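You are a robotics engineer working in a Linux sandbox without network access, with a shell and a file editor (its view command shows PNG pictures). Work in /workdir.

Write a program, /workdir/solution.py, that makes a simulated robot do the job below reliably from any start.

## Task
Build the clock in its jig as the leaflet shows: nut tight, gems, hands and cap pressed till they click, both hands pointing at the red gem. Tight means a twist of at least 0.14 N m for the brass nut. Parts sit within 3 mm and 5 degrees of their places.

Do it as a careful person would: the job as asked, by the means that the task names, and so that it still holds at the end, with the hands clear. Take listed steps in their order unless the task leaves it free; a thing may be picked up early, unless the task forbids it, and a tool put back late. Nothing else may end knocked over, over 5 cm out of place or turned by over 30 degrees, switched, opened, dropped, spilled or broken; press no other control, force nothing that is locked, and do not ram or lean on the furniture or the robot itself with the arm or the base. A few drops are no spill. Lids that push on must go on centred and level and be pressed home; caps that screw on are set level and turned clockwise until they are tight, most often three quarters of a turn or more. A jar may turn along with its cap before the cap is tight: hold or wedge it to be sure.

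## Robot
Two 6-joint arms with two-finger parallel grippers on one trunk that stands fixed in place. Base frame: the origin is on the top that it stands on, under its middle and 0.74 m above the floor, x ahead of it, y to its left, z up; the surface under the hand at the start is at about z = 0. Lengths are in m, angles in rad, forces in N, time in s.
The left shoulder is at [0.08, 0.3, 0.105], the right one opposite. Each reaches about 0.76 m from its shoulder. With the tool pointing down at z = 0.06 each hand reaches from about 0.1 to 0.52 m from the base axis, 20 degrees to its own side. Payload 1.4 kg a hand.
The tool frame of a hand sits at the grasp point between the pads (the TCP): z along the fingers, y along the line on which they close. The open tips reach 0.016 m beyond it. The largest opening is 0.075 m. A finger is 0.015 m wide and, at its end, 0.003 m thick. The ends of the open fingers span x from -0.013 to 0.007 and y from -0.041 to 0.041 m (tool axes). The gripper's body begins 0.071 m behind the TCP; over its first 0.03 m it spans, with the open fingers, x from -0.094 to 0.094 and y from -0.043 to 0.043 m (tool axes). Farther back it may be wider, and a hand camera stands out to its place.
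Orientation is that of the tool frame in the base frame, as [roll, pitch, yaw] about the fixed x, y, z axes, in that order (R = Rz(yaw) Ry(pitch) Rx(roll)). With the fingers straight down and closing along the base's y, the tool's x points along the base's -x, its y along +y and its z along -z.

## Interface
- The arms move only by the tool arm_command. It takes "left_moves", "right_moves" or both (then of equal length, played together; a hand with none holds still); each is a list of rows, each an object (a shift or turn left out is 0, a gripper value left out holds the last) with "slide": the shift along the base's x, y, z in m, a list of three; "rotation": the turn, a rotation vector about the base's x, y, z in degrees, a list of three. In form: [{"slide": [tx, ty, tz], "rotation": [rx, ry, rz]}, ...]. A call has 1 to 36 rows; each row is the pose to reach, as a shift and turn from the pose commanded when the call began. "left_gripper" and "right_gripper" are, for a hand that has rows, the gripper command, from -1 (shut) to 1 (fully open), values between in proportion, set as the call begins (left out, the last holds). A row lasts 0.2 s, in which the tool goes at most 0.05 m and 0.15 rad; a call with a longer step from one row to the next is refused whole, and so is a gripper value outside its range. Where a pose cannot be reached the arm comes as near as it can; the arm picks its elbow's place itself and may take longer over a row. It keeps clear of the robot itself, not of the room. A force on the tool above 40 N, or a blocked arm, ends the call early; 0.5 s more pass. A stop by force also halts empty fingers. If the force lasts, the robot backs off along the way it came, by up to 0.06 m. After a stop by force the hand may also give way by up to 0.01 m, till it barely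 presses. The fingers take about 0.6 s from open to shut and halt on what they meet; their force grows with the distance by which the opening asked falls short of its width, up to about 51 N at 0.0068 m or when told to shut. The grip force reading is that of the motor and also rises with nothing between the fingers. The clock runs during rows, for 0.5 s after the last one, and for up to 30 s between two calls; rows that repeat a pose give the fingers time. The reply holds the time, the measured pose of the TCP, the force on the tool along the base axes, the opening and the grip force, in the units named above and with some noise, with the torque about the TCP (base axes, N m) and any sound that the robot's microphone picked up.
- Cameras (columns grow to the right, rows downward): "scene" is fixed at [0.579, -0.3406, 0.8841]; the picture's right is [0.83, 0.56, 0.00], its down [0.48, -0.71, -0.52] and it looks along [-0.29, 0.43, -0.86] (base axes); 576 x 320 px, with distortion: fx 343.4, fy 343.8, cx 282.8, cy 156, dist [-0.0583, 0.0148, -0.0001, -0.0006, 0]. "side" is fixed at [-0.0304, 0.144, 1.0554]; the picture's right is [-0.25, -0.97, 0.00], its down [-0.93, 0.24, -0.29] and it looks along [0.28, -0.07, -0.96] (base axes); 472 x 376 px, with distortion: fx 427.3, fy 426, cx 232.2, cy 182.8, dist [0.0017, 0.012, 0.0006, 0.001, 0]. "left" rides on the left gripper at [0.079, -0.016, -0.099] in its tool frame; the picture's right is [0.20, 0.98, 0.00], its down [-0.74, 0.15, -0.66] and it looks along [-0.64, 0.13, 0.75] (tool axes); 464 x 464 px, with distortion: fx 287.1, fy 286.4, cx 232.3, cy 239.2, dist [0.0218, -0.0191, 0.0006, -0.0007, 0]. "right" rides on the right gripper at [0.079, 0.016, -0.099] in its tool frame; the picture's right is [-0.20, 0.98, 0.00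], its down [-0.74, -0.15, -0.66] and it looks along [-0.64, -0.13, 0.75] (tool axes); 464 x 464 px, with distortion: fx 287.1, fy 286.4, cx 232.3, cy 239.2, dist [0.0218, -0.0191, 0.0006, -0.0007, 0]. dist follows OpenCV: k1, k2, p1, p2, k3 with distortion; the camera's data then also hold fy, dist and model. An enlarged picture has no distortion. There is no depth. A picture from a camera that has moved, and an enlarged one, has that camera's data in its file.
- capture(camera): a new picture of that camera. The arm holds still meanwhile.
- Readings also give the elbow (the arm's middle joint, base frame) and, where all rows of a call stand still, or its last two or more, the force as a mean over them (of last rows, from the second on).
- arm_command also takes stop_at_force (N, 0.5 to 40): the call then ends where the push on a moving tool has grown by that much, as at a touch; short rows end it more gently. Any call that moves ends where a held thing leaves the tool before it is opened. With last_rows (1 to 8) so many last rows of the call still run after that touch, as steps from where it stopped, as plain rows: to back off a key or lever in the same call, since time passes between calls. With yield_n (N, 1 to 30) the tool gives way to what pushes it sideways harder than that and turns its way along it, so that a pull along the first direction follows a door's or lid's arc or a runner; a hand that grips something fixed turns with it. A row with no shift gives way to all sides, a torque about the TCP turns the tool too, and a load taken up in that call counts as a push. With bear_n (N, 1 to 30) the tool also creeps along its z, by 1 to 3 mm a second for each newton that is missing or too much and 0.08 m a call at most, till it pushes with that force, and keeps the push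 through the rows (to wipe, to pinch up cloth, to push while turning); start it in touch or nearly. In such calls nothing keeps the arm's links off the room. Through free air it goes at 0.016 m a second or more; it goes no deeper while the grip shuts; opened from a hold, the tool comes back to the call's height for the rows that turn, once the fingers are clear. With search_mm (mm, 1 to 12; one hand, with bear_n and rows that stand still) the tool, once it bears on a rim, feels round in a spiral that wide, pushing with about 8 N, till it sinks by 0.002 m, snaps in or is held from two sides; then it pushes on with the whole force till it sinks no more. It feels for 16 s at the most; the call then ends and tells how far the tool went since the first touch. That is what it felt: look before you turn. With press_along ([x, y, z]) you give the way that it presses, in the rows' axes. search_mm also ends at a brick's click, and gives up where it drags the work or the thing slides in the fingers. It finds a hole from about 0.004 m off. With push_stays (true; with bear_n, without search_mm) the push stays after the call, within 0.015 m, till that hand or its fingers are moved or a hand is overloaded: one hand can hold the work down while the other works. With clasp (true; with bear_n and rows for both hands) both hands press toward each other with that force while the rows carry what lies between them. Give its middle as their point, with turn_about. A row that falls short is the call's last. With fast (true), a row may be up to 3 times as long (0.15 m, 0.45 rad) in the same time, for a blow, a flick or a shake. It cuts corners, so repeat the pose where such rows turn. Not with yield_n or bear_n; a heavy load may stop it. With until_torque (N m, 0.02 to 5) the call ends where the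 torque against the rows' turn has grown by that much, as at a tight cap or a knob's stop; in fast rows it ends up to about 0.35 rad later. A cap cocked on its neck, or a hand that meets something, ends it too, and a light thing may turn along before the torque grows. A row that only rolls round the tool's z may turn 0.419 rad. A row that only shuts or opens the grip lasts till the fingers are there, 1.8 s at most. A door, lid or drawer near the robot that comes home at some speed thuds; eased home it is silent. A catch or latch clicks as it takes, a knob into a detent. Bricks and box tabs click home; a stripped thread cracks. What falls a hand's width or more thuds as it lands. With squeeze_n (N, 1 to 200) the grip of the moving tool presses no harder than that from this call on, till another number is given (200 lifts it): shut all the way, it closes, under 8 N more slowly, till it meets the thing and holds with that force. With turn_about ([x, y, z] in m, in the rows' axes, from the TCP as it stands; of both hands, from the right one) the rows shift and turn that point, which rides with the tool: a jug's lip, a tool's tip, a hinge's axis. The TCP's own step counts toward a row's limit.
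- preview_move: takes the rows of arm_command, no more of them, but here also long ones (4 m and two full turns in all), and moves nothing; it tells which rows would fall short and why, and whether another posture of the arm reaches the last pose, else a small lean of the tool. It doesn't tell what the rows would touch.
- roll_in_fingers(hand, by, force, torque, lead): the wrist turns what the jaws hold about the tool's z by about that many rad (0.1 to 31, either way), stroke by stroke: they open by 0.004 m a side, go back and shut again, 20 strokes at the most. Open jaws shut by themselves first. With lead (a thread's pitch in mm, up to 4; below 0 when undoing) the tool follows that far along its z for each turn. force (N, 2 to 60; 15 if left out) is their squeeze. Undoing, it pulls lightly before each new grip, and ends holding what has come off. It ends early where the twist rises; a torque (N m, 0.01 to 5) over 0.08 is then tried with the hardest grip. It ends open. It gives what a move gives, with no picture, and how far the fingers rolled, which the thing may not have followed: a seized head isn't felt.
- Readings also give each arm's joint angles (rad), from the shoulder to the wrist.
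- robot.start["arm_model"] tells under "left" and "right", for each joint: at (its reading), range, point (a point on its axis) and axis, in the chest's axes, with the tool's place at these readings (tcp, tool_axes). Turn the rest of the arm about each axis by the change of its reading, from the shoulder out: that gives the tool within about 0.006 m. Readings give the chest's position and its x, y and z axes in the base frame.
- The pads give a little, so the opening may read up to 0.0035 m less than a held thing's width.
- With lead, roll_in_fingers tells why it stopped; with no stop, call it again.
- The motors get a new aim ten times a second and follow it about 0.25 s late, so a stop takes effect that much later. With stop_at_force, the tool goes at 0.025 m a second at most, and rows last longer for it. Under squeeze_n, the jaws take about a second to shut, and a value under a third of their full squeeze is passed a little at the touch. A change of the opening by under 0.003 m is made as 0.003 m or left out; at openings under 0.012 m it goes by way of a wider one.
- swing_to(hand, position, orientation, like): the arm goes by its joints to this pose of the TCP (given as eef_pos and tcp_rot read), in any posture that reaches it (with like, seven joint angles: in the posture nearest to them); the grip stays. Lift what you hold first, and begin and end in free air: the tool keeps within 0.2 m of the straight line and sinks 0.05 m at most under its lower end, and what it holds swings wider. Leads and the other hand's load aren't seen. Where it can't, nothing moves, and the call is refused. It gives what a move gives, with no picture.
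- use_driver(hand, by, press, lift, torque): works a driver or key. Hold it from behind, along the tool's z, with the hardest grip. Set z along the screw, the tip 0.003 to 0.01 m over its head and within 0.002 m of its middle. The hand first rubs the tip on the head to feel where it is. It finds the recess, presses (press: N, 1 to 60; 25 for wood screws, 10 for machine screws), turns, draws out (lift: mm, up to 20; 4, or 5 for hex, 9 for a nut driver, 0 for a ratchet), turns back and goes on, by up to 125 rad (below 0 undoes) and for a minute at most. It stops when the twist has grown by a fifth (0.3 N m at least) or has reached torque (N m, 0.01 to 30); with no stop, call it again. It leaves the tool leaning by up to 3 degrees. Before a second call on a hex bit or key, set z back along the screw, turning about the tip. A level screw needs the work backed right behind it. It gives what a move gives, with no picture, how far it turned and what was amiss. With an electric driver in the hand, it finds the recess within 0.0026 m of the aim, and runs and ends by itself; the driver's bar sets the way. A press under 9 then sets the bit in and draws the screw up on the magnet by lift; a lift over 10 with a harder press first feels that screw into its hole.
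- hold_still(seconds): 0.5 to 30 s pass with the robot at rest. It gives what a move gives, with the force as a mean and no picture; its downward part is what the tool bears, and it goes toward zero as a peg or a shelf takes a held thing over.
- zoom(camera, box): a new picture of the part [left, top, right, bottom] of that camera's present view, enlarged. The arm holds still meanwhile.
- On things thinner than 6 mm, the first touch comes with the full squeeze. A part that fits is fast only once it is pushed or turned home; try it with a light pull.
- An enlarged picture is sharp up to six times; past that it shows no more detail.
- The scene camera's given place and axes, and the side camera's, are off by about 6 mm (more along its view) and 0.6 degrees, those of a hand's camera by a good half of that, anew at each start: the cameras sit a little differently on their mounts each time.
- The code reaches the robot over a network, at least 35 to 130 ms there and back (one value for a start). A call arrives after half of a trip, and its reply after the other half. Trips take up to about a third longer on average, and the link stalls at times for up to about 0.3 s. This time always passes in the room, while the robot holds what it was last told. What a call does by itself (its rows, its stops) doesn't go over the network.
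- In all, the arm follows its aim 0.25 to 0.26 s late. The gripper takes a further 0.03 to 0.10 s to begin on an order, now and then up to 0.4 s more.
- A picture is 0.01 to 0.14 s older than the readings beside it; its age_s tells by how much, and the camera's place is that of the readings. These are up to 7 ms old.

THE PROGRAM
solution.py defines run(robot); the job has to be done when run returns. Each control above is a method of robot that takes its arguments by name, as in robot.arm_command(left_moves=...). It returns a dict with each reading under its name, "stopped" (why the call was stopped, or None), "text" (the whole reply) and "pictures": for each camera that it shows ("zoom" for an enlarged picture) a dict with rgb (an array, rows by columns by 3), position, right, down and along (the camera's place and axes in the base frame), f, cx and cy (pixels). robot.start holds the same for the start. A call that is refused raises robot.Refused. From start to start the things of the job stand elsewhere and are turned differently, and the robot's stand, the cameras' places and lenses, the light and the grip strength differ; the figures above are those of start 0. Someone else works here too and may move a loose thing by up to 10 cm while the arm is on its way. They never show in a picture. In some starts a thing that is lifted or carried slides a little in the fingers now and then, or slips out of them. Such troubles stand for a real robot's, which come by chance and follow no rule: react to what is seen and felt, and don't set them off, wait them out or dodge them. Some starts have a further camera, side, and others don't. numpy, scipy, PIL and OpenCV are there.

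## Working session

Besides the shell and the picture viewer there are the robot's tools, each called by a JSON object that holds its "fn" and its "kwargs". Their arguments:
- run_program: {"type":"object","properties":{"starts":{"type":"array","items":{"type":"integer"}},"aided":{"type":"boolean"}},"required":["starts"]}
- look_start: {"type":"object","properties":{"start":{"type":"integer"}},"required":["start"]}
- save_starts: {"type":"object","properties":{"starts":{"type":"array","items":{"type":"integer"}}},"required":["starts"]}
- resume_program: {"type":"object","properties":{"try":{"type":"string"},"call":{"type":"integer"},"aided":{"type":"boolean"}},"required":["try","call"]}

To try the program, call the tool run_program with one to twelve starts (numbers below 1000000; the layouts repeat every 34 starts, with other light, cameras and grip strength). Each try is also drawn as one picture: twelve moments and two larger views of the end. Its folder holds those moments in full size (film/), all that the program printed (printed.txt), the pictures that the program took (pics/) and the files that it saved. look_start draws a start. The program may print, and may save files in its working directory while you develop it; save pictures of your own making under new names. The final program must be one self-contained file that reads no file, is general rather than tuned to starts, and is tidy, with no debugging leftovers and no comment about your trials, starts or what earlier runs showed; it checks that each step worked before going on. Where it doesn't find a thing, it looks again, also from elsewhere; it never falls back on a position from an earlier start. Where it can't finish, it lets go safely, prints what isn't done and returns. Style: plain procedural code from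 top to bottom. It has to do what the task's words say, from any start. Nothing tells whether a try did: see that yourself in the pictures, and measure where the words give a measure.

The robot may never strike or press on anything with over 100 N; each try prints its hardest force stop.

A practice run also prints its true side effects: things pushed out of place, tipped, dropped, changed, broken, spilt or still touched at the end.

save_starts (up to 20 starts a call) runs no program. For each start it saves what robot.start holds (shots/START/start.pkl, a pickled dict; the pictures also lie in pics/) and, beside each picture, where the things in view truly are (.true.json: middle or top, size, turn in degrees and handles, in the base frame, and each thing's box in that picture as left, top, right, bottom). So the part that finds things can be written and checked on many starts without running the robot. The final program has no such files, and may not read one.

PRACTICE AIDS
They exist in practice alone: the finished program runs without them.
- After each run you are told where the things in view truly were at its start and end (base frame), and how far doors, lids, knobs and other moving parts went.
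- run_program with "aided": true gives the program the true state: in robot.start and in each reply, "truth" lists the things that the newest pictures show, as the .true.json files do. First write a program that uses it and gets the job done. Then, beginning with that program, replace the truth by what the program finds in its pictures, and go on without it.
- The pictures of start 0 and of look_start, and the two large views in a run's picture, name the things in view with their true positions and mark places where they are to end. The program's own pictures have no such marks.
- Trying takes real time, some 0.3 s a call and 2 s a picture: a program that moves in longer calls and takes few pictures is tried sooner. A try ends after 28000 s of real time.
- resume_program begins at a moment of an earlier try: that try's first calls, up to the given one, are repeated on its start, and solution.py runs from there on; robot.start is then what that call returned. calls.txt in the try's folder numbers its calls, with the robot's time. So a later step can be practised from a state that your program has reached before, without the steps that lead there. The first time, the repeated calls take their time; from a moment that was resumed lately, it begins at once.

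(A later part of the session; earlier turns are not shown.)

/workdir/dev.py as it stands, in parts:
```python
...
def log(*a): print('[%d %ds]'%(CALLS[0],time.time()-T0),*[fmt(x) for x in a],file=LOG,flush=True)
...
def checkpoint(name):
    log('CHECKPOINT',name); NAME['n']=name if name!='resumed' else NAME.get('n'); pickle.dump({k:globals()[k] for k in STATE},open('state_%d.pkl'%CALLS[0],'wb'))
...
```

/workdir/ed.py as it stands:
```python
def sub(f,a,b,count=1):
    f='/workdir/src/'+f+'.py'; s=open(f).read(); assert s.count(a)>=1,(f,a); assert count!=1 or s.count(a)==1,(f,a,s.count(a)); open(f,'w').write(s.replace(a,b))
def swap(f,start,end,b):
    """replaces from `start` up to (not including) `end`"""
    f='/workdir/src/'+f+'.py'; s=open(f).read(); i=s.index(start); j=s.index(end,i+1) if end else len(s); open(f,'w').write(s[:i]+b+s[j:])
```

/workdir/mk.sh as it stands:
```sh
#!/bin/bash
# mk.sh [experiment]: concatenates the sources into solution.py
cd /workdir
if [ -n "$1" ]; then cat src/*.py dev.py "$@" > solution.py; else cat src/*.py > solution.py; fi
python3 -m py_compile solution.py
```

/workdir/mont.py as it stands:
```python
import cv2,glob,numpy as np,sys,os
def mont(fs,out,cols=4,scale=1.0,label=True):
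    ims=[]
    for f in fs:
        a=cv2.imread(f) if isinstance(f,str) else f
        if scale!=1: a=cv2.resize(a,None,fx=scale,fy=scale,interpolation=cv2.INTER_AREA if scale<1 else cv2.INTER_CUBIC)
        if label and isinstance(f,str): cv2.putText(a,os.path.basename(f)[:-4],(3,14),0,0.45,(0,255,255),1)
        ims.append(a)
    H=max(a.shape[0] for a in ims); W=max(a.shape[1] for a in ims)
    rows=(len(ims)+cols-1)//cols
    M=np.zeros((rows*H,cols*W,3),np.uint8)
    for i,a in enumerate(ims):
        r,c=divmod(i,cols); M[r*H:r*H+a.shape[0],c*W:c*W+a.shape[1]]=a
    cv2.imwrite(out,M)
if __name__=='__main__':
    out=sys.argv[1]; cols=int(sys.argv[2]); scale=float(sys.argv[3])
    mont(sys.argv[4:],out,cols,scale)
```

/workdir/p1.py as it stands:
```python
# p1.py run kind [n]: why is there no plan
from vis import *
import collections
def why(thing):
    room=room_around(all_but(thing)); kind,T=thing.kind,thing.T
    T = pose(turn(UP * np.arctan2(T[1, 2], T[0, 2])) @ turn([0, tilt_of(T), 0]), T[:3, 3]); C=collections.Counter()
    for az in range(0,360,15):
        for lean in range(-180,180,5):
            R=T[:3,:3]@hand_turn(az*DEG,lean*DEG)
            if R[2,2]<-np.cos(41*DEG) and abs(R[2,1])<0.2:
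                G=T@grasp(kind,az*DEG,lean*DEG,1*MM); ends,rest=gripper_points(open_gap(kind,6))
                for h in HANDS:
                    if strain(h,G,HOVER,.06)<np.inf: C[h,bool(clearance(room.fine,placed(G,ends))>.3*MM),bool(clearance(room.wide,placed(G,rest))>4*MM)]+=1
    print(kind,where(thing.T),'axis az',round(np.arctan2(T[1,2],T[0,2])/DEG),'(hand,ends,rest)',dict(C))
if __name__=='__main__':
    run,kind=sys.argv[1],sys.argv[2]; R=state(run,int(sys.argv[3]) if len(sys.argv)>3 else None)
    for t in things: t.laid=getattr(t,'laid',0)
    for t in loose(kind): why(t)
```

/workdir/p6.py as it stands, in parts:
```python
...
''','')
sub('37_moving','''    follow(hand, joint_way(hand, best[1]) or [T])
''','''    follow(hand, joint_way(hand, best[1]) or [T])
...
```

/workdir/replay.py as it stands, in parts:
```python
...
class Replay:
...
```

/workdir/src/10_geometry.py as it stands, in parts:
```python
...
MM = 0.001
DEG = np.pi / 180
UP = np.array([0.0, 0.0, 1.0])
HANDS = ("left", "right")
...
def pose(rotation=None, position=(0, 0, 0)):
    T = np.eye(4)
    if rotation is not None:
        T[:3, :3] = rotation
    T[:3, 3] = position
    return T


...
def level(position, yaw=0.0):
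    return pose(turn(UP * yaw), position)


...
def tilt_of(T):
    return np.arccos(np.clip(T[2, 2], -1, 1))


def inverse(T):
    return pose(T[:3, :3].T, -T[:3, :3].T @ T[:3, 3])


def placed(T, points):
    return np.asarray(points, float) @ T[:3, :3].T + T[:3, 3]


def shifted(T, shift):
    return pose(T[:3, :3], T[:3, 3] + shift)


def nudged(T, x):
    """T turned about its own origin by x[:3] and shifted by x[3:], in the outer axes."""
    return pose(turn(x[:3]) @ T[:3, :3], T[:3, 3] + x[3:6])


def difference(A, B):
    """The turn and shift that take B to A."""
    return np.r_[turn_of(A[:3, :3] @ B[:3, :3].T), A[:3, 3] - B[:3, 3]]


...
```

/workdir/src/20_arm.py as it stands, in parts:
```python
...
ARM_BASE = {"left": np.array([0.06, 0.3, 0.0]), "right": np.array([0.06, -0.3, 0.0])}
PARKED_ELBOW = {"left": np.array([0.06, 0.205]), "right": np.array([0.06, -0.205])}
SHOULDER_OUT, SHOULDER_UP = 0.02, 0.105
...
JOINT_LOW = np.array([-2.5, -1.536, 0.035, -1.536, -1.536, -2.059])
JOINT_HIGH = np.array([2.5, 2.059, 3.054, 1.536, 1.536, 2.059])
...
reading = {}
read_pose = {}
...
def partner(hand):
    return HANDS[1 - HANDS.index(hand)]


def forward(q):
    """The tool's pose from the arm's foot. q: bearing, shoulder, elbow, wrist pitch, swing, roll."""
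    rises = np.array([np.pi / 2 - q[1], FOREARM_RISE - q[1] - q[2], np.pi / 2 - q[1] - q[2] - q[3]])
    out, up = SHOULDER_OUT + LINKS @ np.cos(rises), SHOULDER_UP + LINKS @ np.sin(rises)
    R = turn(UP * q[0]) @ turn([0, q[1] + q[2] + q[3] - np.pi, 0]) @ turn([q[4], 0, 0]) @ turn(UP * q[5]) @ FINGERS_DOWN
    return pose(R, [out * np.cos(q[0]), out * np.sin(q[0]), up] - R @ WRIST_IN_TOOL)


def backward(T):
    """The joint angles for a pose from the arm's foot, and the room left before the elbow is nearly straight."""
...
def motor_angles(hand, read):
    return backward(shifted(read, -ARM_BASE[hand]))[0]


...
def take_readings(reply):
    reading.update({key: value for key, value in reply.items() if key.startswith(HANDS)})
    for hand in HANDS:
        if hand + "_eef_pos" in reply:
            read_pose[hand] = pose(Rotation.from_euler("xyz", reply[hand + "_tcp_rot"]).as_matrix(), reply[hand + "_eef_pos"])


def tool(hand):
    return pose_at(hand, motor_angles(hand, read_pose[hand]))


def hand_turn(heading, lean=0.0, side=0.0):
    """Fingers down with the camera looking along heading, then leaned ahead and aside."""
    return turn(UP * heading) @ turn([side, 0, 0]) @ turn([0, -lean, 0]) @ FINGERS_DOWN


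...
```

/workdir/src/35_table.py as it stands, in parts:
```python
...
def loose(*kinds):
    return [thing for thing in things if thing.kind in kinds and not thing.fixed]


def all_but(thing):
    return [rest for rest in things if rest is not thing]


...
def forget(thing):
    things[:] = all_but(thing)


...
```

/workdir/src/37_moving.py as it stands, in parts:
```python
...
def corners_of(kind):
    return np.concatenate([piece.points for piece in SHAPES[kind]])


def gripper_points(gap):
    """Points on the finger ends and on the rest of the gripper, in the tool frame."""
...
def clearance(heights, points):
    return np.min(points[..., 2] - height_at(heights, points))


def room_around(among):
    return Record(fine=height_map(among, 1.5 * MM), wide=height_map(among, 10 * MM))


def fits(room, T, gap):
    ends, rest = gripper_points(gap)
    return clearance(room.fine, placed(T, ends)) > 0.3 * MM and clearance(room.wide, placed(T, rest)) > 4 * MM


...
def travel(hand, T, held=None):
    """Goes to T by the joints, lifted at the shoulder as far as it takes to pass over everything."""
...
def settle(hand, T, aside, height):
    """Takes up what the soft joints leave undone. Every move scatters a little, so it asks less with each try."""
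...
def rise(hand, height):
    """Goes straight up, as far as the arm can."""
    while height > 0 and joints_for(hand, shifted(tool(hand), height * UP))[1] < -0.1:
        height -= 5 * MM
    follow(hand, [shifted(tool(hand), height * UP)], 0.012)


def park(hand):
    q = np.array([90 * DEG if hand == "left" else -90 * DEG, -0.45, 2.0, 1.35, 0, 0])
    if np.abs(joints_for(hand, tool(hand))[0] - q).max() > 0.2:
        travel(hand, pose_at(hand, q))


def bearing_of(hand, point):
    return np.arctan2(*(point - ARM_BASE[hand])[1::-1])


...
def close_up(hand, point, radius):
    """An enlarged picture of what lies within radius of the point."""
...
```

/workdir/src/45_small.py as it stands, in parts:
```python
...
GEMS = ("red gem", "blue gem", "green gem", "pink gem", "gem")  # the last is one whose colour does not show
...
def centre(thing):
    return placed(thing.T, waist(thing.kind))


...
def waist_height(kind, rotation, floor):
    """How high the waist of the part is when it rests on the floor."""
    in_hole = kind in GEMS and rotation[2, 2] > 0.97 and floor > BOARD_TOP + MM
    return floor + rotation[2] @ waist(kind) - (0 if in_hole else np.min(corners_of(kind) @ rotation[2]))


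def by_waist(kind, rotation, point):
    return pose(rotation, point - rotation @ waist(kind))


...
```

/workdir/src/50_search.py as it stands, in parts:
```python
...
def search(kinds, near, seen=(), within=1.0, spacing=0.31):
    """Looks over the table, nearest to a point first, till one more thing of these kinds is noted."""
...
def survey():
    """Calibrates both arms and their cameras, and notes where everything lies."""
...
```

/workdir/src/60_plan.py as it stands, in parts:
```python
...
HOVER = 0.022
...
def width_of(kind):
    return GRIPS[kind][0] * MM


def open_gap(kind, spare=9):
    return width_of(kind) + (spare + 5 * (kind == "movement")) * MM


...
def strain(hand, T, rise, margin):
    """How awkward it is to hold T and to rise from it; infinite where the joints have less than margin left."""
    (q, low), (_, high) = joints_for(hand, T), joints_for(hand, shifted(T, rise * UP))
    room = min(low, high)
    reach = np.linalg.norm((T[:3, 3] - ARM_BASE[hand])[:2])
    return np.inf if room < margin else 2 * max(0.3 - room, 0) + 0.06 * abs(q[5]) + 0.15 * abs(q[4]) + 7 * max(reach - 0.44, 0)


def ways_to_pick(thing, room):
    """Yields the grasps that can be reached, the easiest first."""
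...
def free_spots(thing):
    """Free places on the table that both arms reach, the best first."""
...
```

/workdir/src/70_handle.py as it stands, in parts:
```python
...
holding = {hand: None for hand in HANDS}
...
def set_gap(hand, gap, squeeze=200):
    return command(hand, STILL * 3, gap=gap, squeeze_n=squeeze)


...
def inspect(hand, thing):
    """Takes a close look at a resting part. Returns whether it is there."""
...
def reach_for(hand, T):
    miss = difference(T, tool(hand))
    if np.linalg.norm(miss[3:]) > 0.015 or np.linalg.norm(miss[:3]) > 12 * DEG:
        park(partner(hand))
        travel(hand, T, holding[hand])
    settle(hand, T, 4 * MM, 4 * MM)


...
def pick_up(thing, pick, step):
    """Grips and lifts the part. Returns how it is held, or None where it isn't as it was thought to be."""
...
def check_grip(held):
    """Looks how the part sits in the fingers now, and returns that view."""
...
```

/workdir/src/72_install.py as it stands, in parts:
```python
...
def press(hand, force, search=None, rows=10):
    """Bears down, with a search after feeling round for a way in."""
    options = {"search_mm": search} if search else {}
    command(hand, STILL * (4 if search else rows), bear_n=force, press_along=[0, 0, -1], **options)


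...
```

```bash
cd /workdir; cat > sc.py <<'E'
from vis import *
rows=[]
for run in sorted(glob.glob('runs/031_*')):
    R=Replay(run[5:]); take_readings(R.start); prev=None
    for c,a,r in R.calls:
        if not isinstance(r,dict): continue
        before={h:read_pose[h].copy() for h in read_pose}; take_readings(r)
        if c!='arm_command': continue
        h='left' if 'left_moves' in a else 'right'; m=a[h+'_moves']; plain=set(a)=={h+'_moves'}
        s=np.array(m[-1]['slide']); rot=np.linalg.norm(m[-1]['rotation'])
        if plain and prev==h and 0<np.linalg.norm(s)<.03 and rot<5 and not r['stopped'] and 'out of reach' not in r['text'] and np.linalg.norm(r[h+'_contact_force'])<6:
            q=motor_angles(h,read_pose[h]); qa=motor_angles(h,nudged(before[h],np.r_[np.array(m[-1]['rotation'])*DEG,s])); q0=motor_angles(h,before[h])
            rows.append([np.linalg.norm((read_pose[h][:3,3]-ARM_BASE[h])[:2]),*((read_pose[h]-before[h])[:3,3]-s),*s,*(q-qa),*(qa-q0),*q,len(m)])
        prev=h if plain else None
rows=np.array(rows); np.save('sc.npy',rows)
for lo in np.arange(.1,.6,.04):
    k=rows[(rows[:,0]>=lo)&(rows[:,0]<lo+.04)]
    if len(k)>5:
        e=np.hypot(k[:,1],k[:,2])/MM
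        print('%.2f'%lo,len(k),'horiz rms %.2f p95 %.2f max %.1f'%(np.sqrt(np.mean(e**2)),np.percentile(e,95),e.max()),'z rms %.2f'%np.sqrt(np.mean((k[:,3]/MM)**2)),'joint rms',(np.sqrt(np.mean(k[:,7:13]**2,0))/DEG).round(2))
E
python3 sc.py
```

```text
0.14 33 horiz rms 1.34 p95 2.10 max 2.2 z rms 0.61 joint rms [0.23 0.25 0.17 0.2  0.2  0.37]
0.18 38 horiz rms 2.96 p95 2.12 max 17.1 z rms 1.73 joint rms [0.16 0.27 0.23 0.83 0.39 0.38]
0.22 33 horiz rms 1.00 p95 1.74 max 1.9 z rms 0.71 joint rms [0.13 0.2  0.18 0.36 0.19 0.32]
0.26 264 horiz rms 2.22 p95 2.45 max 23.5 z rms 2.71 joint rms [0.13 0.28 0.3  0.6  0.9  0.42]
0.30 171 horiz rms 1.12 p95 2.19 max 2.9 z rms 1.07 joint rms [0.11 0.26 0.28 0.49 0.21 0.3 ]
0.34 103 horiz rms 1.31 p95 2.76 max 3.9 z rms 1.16 joint rms [0.1  0.23 0.3  0.43 0.17 0.34]
0.38 91 horiz rms 1.29 p95 2.25 max 3.2 z rms 1.37 joint rms [0.1  0.28 0.54 0.53 0.23 0.33]
0.42 119 horiz rms 1.23 p95 2.38 max 3.4 z rms 1.67 joint rms [0.08 0.3  0.4  0.4  0.2  0.26]
0.46 90 horiz rms 1.96 p95 3.90 max 5.0 z rms 1.78 joint rms [0.09 0.3  0.6  0.4  0.22 0.22]
0.50 109 horiz rms 1.85 p95 3.78 max 5.0 z rms 1.86 joint rms [0.08 0.29 0.51 0.53 0.22 0.22]
```

```bash
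cd /workdir && cat > sc2.py <<'E'
from vis import *
import matplotlib; matplotlib.use('Agg')
E
python3 -c "import matplotlib" 2>&1 | tail -1; cat > sc2.py <<'E'
from vis import *
rows=[]
for run in sorted(glob.glob('runs/031_*')):
    R=Replay(run[5:]); take_readings(R.start); prev=None; last={}
    for c,a,r in R.calls:
        if not isinstance(r,dict): continue
        before={h:read_pose[h].copy() for h in read_pose}; take_readings(r)
        if c!='arm_command': continue
        h='left' if 'left_moves' in a else 'right'; m=a[h+'_moves']; plain=set(a)=={h+'_moves'}
        s=np.array(m[-1]['slide']); rot=np.linalg.norm(m[-1]['rotation'])
        Q=np.array([motor_angles(h,before[h])]+[motor_angles(h,nudged(before[h],np.r_[np.array(x['rotation'])*DEG,x['slide']])) for x in m])
        ok=plain and not r['stopped'] and 'out of reach' not in r['text'] and np.linalg.norm(r[h+'_contact_force'])<6
        q=motor_angles(h,read_pose[h])
        if ok and prev==h and 0<np.linalg.norm(s)<.03 and rot<5:
            rows.append([np.linalg.norm((read_pose[h][:3,3]-ARM_BASE[h])[:2]),*(q-Q[-1]),*(Q[-1]-Q[0]),*last['d'],*last['e'],last['n'],len(m)])
        last=dict(d=Q[-1]-Q[max(len(Q)-5,0)],e=q-Q[-1],n=len(m))
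        prev=h if ok else None
rows=np.array(rows); np.save('sc2.npy',rows); rows[:,1:25]/=DEG
for j in range(6):
    e,d,p,pe=rows[:,1+j],rows[:,7+j],rows[:,13+j],rows[:,19+j]; k=abs(e)<2.5
    best=None
    for w in (.05,.1,.2,.4,.8):
        X=np.c_[np.tanh(d/w),np.tanh(p/w),np.tanh(d/3),np.tanh(p/3),np.clip(pe,-1,1)][k]; c=np.linalg.lstsq(X,e[k],rcond=None)[0]; res=np.std(e[k]-X@c)
        if best is None or res<best[0]: best=(res,w,c)
    print(j,'std %.3f -> %.3f'%(e[k].std(),best[0]),best[1],best[2])
E
python3 sc2.py
```

```text
ModuleNotFoundError: No module named 'matplotlib'
0 std 0.116 -> 0.109 0.4 [-0.07  0.04 -0.08 -0.07 -0.21]
1 std 0.265 -> 0.223 0.4 [-0.19  0.09  0.03  0.1  -0.2 ]
2 std 0.359 -> 0.333 0.8 [-0.25  0.18  0.1  -0.18 -0.34]
3 std 0.453 -> 0.380 0.4 [-0.36  0.21 -0.    0.06 -0.21]
4 std 0.216 -> 0.167 0.2 [-0.18  0.05 -0.34  0.18 -0.15]
5 std 0.329 -> 0.268 0.4 [-0.35  0.08 -0.06  0.17 -0.22]
```

```bash
cd /workdir && grep -H "TROUBLE.*\(left the tool\|slipped\)" runs/*/log.txt | sed 's/runs.//; s/.log.txt//' | cut -c1-130; echo; grep -h "in hand" runs/03[01]*/log.txt | awk '{for(i=1;i<=NF;i++) if($i=="q"){q=$(i+1); k=$5}; n[k]++; if(q<0.5) a[k]++; if(q<0.35) b[k]++} END{for(k in n) print k,n[k],a[k]+0,b[k]+0}'; python3 - <<'E'
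import re,glob
for f in sorted(glob.glob('/workdir/runs/0[23]*/log.txt')):
    for l in open(f):
        m=re.search(r'in hand (.*) q ([\d.]+) .* r\[(.*?)\] s\[(.*?)\] \[(.*)\]',l)
        if m and f[14:17]>='029':
            r=eval(m[3]); s=eval(m[4])
            if max(map(abs,s))>3.6 or max(map(abs,r))>12 or float(m[2])<.38: print(f[14:-8],l.strip()[:120])
E
```

```text
027_start16:[119 322s] TROUBLE rubber washer the rubber washer slipped out of the fingers
027_start16:[141 367s] TROUBLE rubber washer stopped in row 4 (left hand): the held thing left the tool; the commanded pose is now
029_start0:[155 358s] TROUBLE nut stopped in row 4 (right hand): the held thing left the tool; the commanded pose is now the measu
029_start1:[364 1347s] TROUBLE blue gem stopped in row 6 (left hand): the held thing left the tool; the commanded pose is now the 
029_start19:[270 961s] TROUBLE red gem stopped in row 9 (right hand): the held thing left the tool; the commanded pose is now the 
031_start1:[307 1144s] TROUBLE blue gem stopped in row 8 (right hand): the held thing left the tool; the commanded pose is now the

cap 4 0 0
nut 11 0 0
movement 22 0 0
hour 20 0 0
red 33 0 0
pink 46 3 0
steel 25 0 0
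rubber 33 0 0
minute 6 0 0
green 59 0 0
blue 54 1 0
029_start14 [158 372s] in hand steel washer q 0.68 s 0.34 r[-5.0, -16.7, 1.2] s[-0.1, 0.1, -0.3] [2.6, 0.0, 11.4]
029_start19 [94 264s] in hand rubber washer q 0.65 s 0.65 r[-3.5, -13.3, 0.1] s[-0.3, 0.2, -0.3] [-1.5, 0.1, 12.6]
029_start2 [139 332s] in hand steel washer q 0.82 s 0.83 r[0.5, 0.4, 0.5] s[4.5, 0.1, 2.1] [6.3, 0.1, 14.3]
029_start25 [144 332s] in hand steel washer q 0.7 s 0.72 r[0.2, -0.6, -0.2] s[0.7, 0.3, -3.7] [3.0, 0.3, 8.8]
031_start2 [196 589s] in hand nut q 0.78 s 0.6 r[0.1, -0.5, 0.3] s[-1.1, 0.3, -3.7] [3.2, 0.3, 10.2]
```

```bash
cd /workdir && python3 - <<'E'
from ed import *
sub('37_moving','-0.45, 2.0, 1.35, 0, 0])','0.15, 1.45, 1.35, 0, 0])')
sub('20_arm','PARKED_ELBOW = {"left": np.array([0.06, 0.205]), "right": np.array([0.06, -0.205])}','PARKED_ELBOW = {"left": np.array([0.06, 0.3]), "right": np.array([0.06, -0.3])}')
E
cat > exp1.py <<'E'
import random
LIMIT=2300
def sample_previews(hand,rnd,count):
    sgn=1 if hand=='left' else -1; out=[]
    park(partner(hand))
    for centre_,b0,r0 in ((ARM_BASE[hand],-20,.24),(np.zeros(3),-65,.26),(ARM_BASE[partner(hand)],-75,.40)):
        T0=pose(hand_turn(sgn*b0*DEG,(25 if r0>.3 else 3)*DEG),placed(level(ARM_BASE[hand],sgn*b0*DEG),[r0,0,.15]))
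        try: travel(hand,T0)
        except Trouble as e: log('T',e)
        set_gap(hand,.03)
        P0=read_pose[hand].copy(); q0=motor_angles(hand,P0); n=0
        for _ in range(count*60):
            a=rnd.uniform(-130,130)*DEG; p=centre_+rnd.uniform(.06,.24)*np.array([np.cos(a),np.sin(a),0])+rnd.uniform(.02,.1)*UP
            T=pose(hand_turn(bearing_of(hand,p)+rnd.uniform(-130,130)*DEG,rnd.uniform(-40,40)*DEG),p)
            q,st=backward(shifted(T,-ARM_BASE[hand]))
            if min(np.min(q-JOINT_LOW),np.min(JOINT_HIGH-q),st)<.03: continue
            Q=[q0+(q-q0)*s for s in (.2,.4,.55,.7,.8,.88,.94,1)]
            rows=[difference(shifted(forward(x),ARM_BASE[hand]),P0) for x in Q]
            try: r=robot.preview_move(**{hand+'_moves':[{'rotation':(d[:3]/DEG).tolist(),'slide':d[3:].tolist()} for d in rows]})
            except robot.Refused as e: log('refused',str(e)[:100]); n+=1; continue
            out.append((hand,Q,r['text'][:300],motor_angles(partner(hand),read_pose[partner(hand)]))); n+=1
            if n>=count: break
    return out
def gem_truth(p):
    r=REC_LAST[0]
    g=[t for t in r.get('truth',[]) if 'gem' in t['name']]
    t=min(g,key=lambda t:np.linalg.norm((np.array(t['centre'])-p)[:2]),default=None)
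    return t and {k:v for k,v in t.items() if k not in('size','box','name')}
REC_LAST=[None]; call2=call
def call(control,**a):
    r=call2(control,**a); REC_LAST[0]=r; return r
WANT=[0]
def plan(thing,step):
    room=room_around(all_but(thing)); best=None
    for i,p in enumerate(ways_to_pick(thing,room)):
        p.total=p.cost-abs(p.lean)+3*abs(p.lean-WANT[0])*(tilt_of(thing.T)<.8); p.direct=False
        if best is None or p.total<best.total: best=p
        if i>250: break
    return best
def lay_test(held,rnd):
    hand,thing=held.hand,held.thing; room=room_around(all_but(thing)); ways=[]
    want=rnd.choice([12,20,30,40,48])*DEG; method=rnd.choice('ABCD')
    for spot in free_spots(thing)[:3]:
        for heading in bearing_of(hand,spot)+np.arange(-60,61,30)*DEG:
            for lean in np.arange(-30,31,5)*DEG:
                R=hand_turn(heading,lean)@held.inside[:3,:3]
                T=by_waist(thing.kind,R,spot+UP*waist_height(thing.kind,R,0.))@inverse(held.inside)
                c=5*abs(tilt_of(R)-want)+strain(hand,T,HOVER,.03)+.15*rnd.random()
                if c<np.inf: ways.append((c,lean,T))
    c,lean,T=next(w for w in sorted(ways,key=lambda w:w[0]) if fits(room,shifted(w[2],2*MM*UP),open_gap(thing.kind)))
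    reach_for(hand,shifted(T,HOVER*UP)); check_grip(held)
    lowest=min(clearance(room.fine,placed(T,pts)) for pts in (placed(held.inside,corners_of(thing.kind)),gripper_points(width_of(thing.kind))[0]))
    settle(hand,shifted(T,((6 if method=='C' else 1)*MM-lowest)*UP),4*MM,1*MM)
    if method=='D': press(hand,2,rows=6)
    if method=='B': set_gap(hand,0.,2); set_gap(hand,0.,1)
    G=tool(hand)@held.inside; thing.T=G; holding[hand]=None; f=reading[hand+'_contact_force']
    set_gap(hand,open_gap(thing.kind),1 if method=='B' else 200)
    close_up(hand,centre(thing),.04); t1=gem_truth(centre(thing))
    rise(hand,HOVER); ok=inspect(hand,thing)
    rel=np.arctan2(held.inside[0,2],-held.inside[2,2])/DEG
    log('RESULT',method,hand,'lean',lean/DEG,'rel',rel,'at',G,'F',f,'OK' if ok else 'LOST',thing.T,'truth',t1)
    return ok
def run(r):
    global robot
    robot=r; take_readings(r.start); rnd=random.Random(int(abs(r.start['left_eef_pos'][0]*1e6+r.start['right_eef_pos'][1]*1e5)))
    try:
        survey(); checkpoint('survey'); print('things',len(things))
        hand=rnd.choice(HANDS); pickle.dump(sample_previews(hand,rnd,110),open('pre.pkl','wb')); log('previews done')
    except Trouble as e: log('STOPPED',e); return
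    current=None; fails=0
    while time.time()-T1[0]<1750 and fails<8:
        try:
            WANT[0]=rnd.choice([-30,-20,-10,0,10,20,30])*DEG
            if current is None or not any(t is current for t in things):
                current=min(loose(*GEMS),key=lambda t:np.linalg.norm(t.T[:3,3]-[.22,0,0])+.1*len(t.tried))
            pick=plan(current,None)
            if pick is None: forget(current); continue
            held=pick_up(current,pick,None)
            if not held: current.tried.append(pick); current=None; fails+=1; continue
            if not lay_test(held,rnd): forget(current); current=None
        except (Trouble,StopIteration) as e:
            log('TROUBLE',repr(e)); fails+=1; current=None
            for h in HANDS:
                if holding[h]: forget(holding[h].thing); holding[h]=None; set_gap(h,.03)
                try: rise(h,.02)
                except Trouble: pass
E
./mk.sh exp1.py && echo ok
```

```text
ok
```

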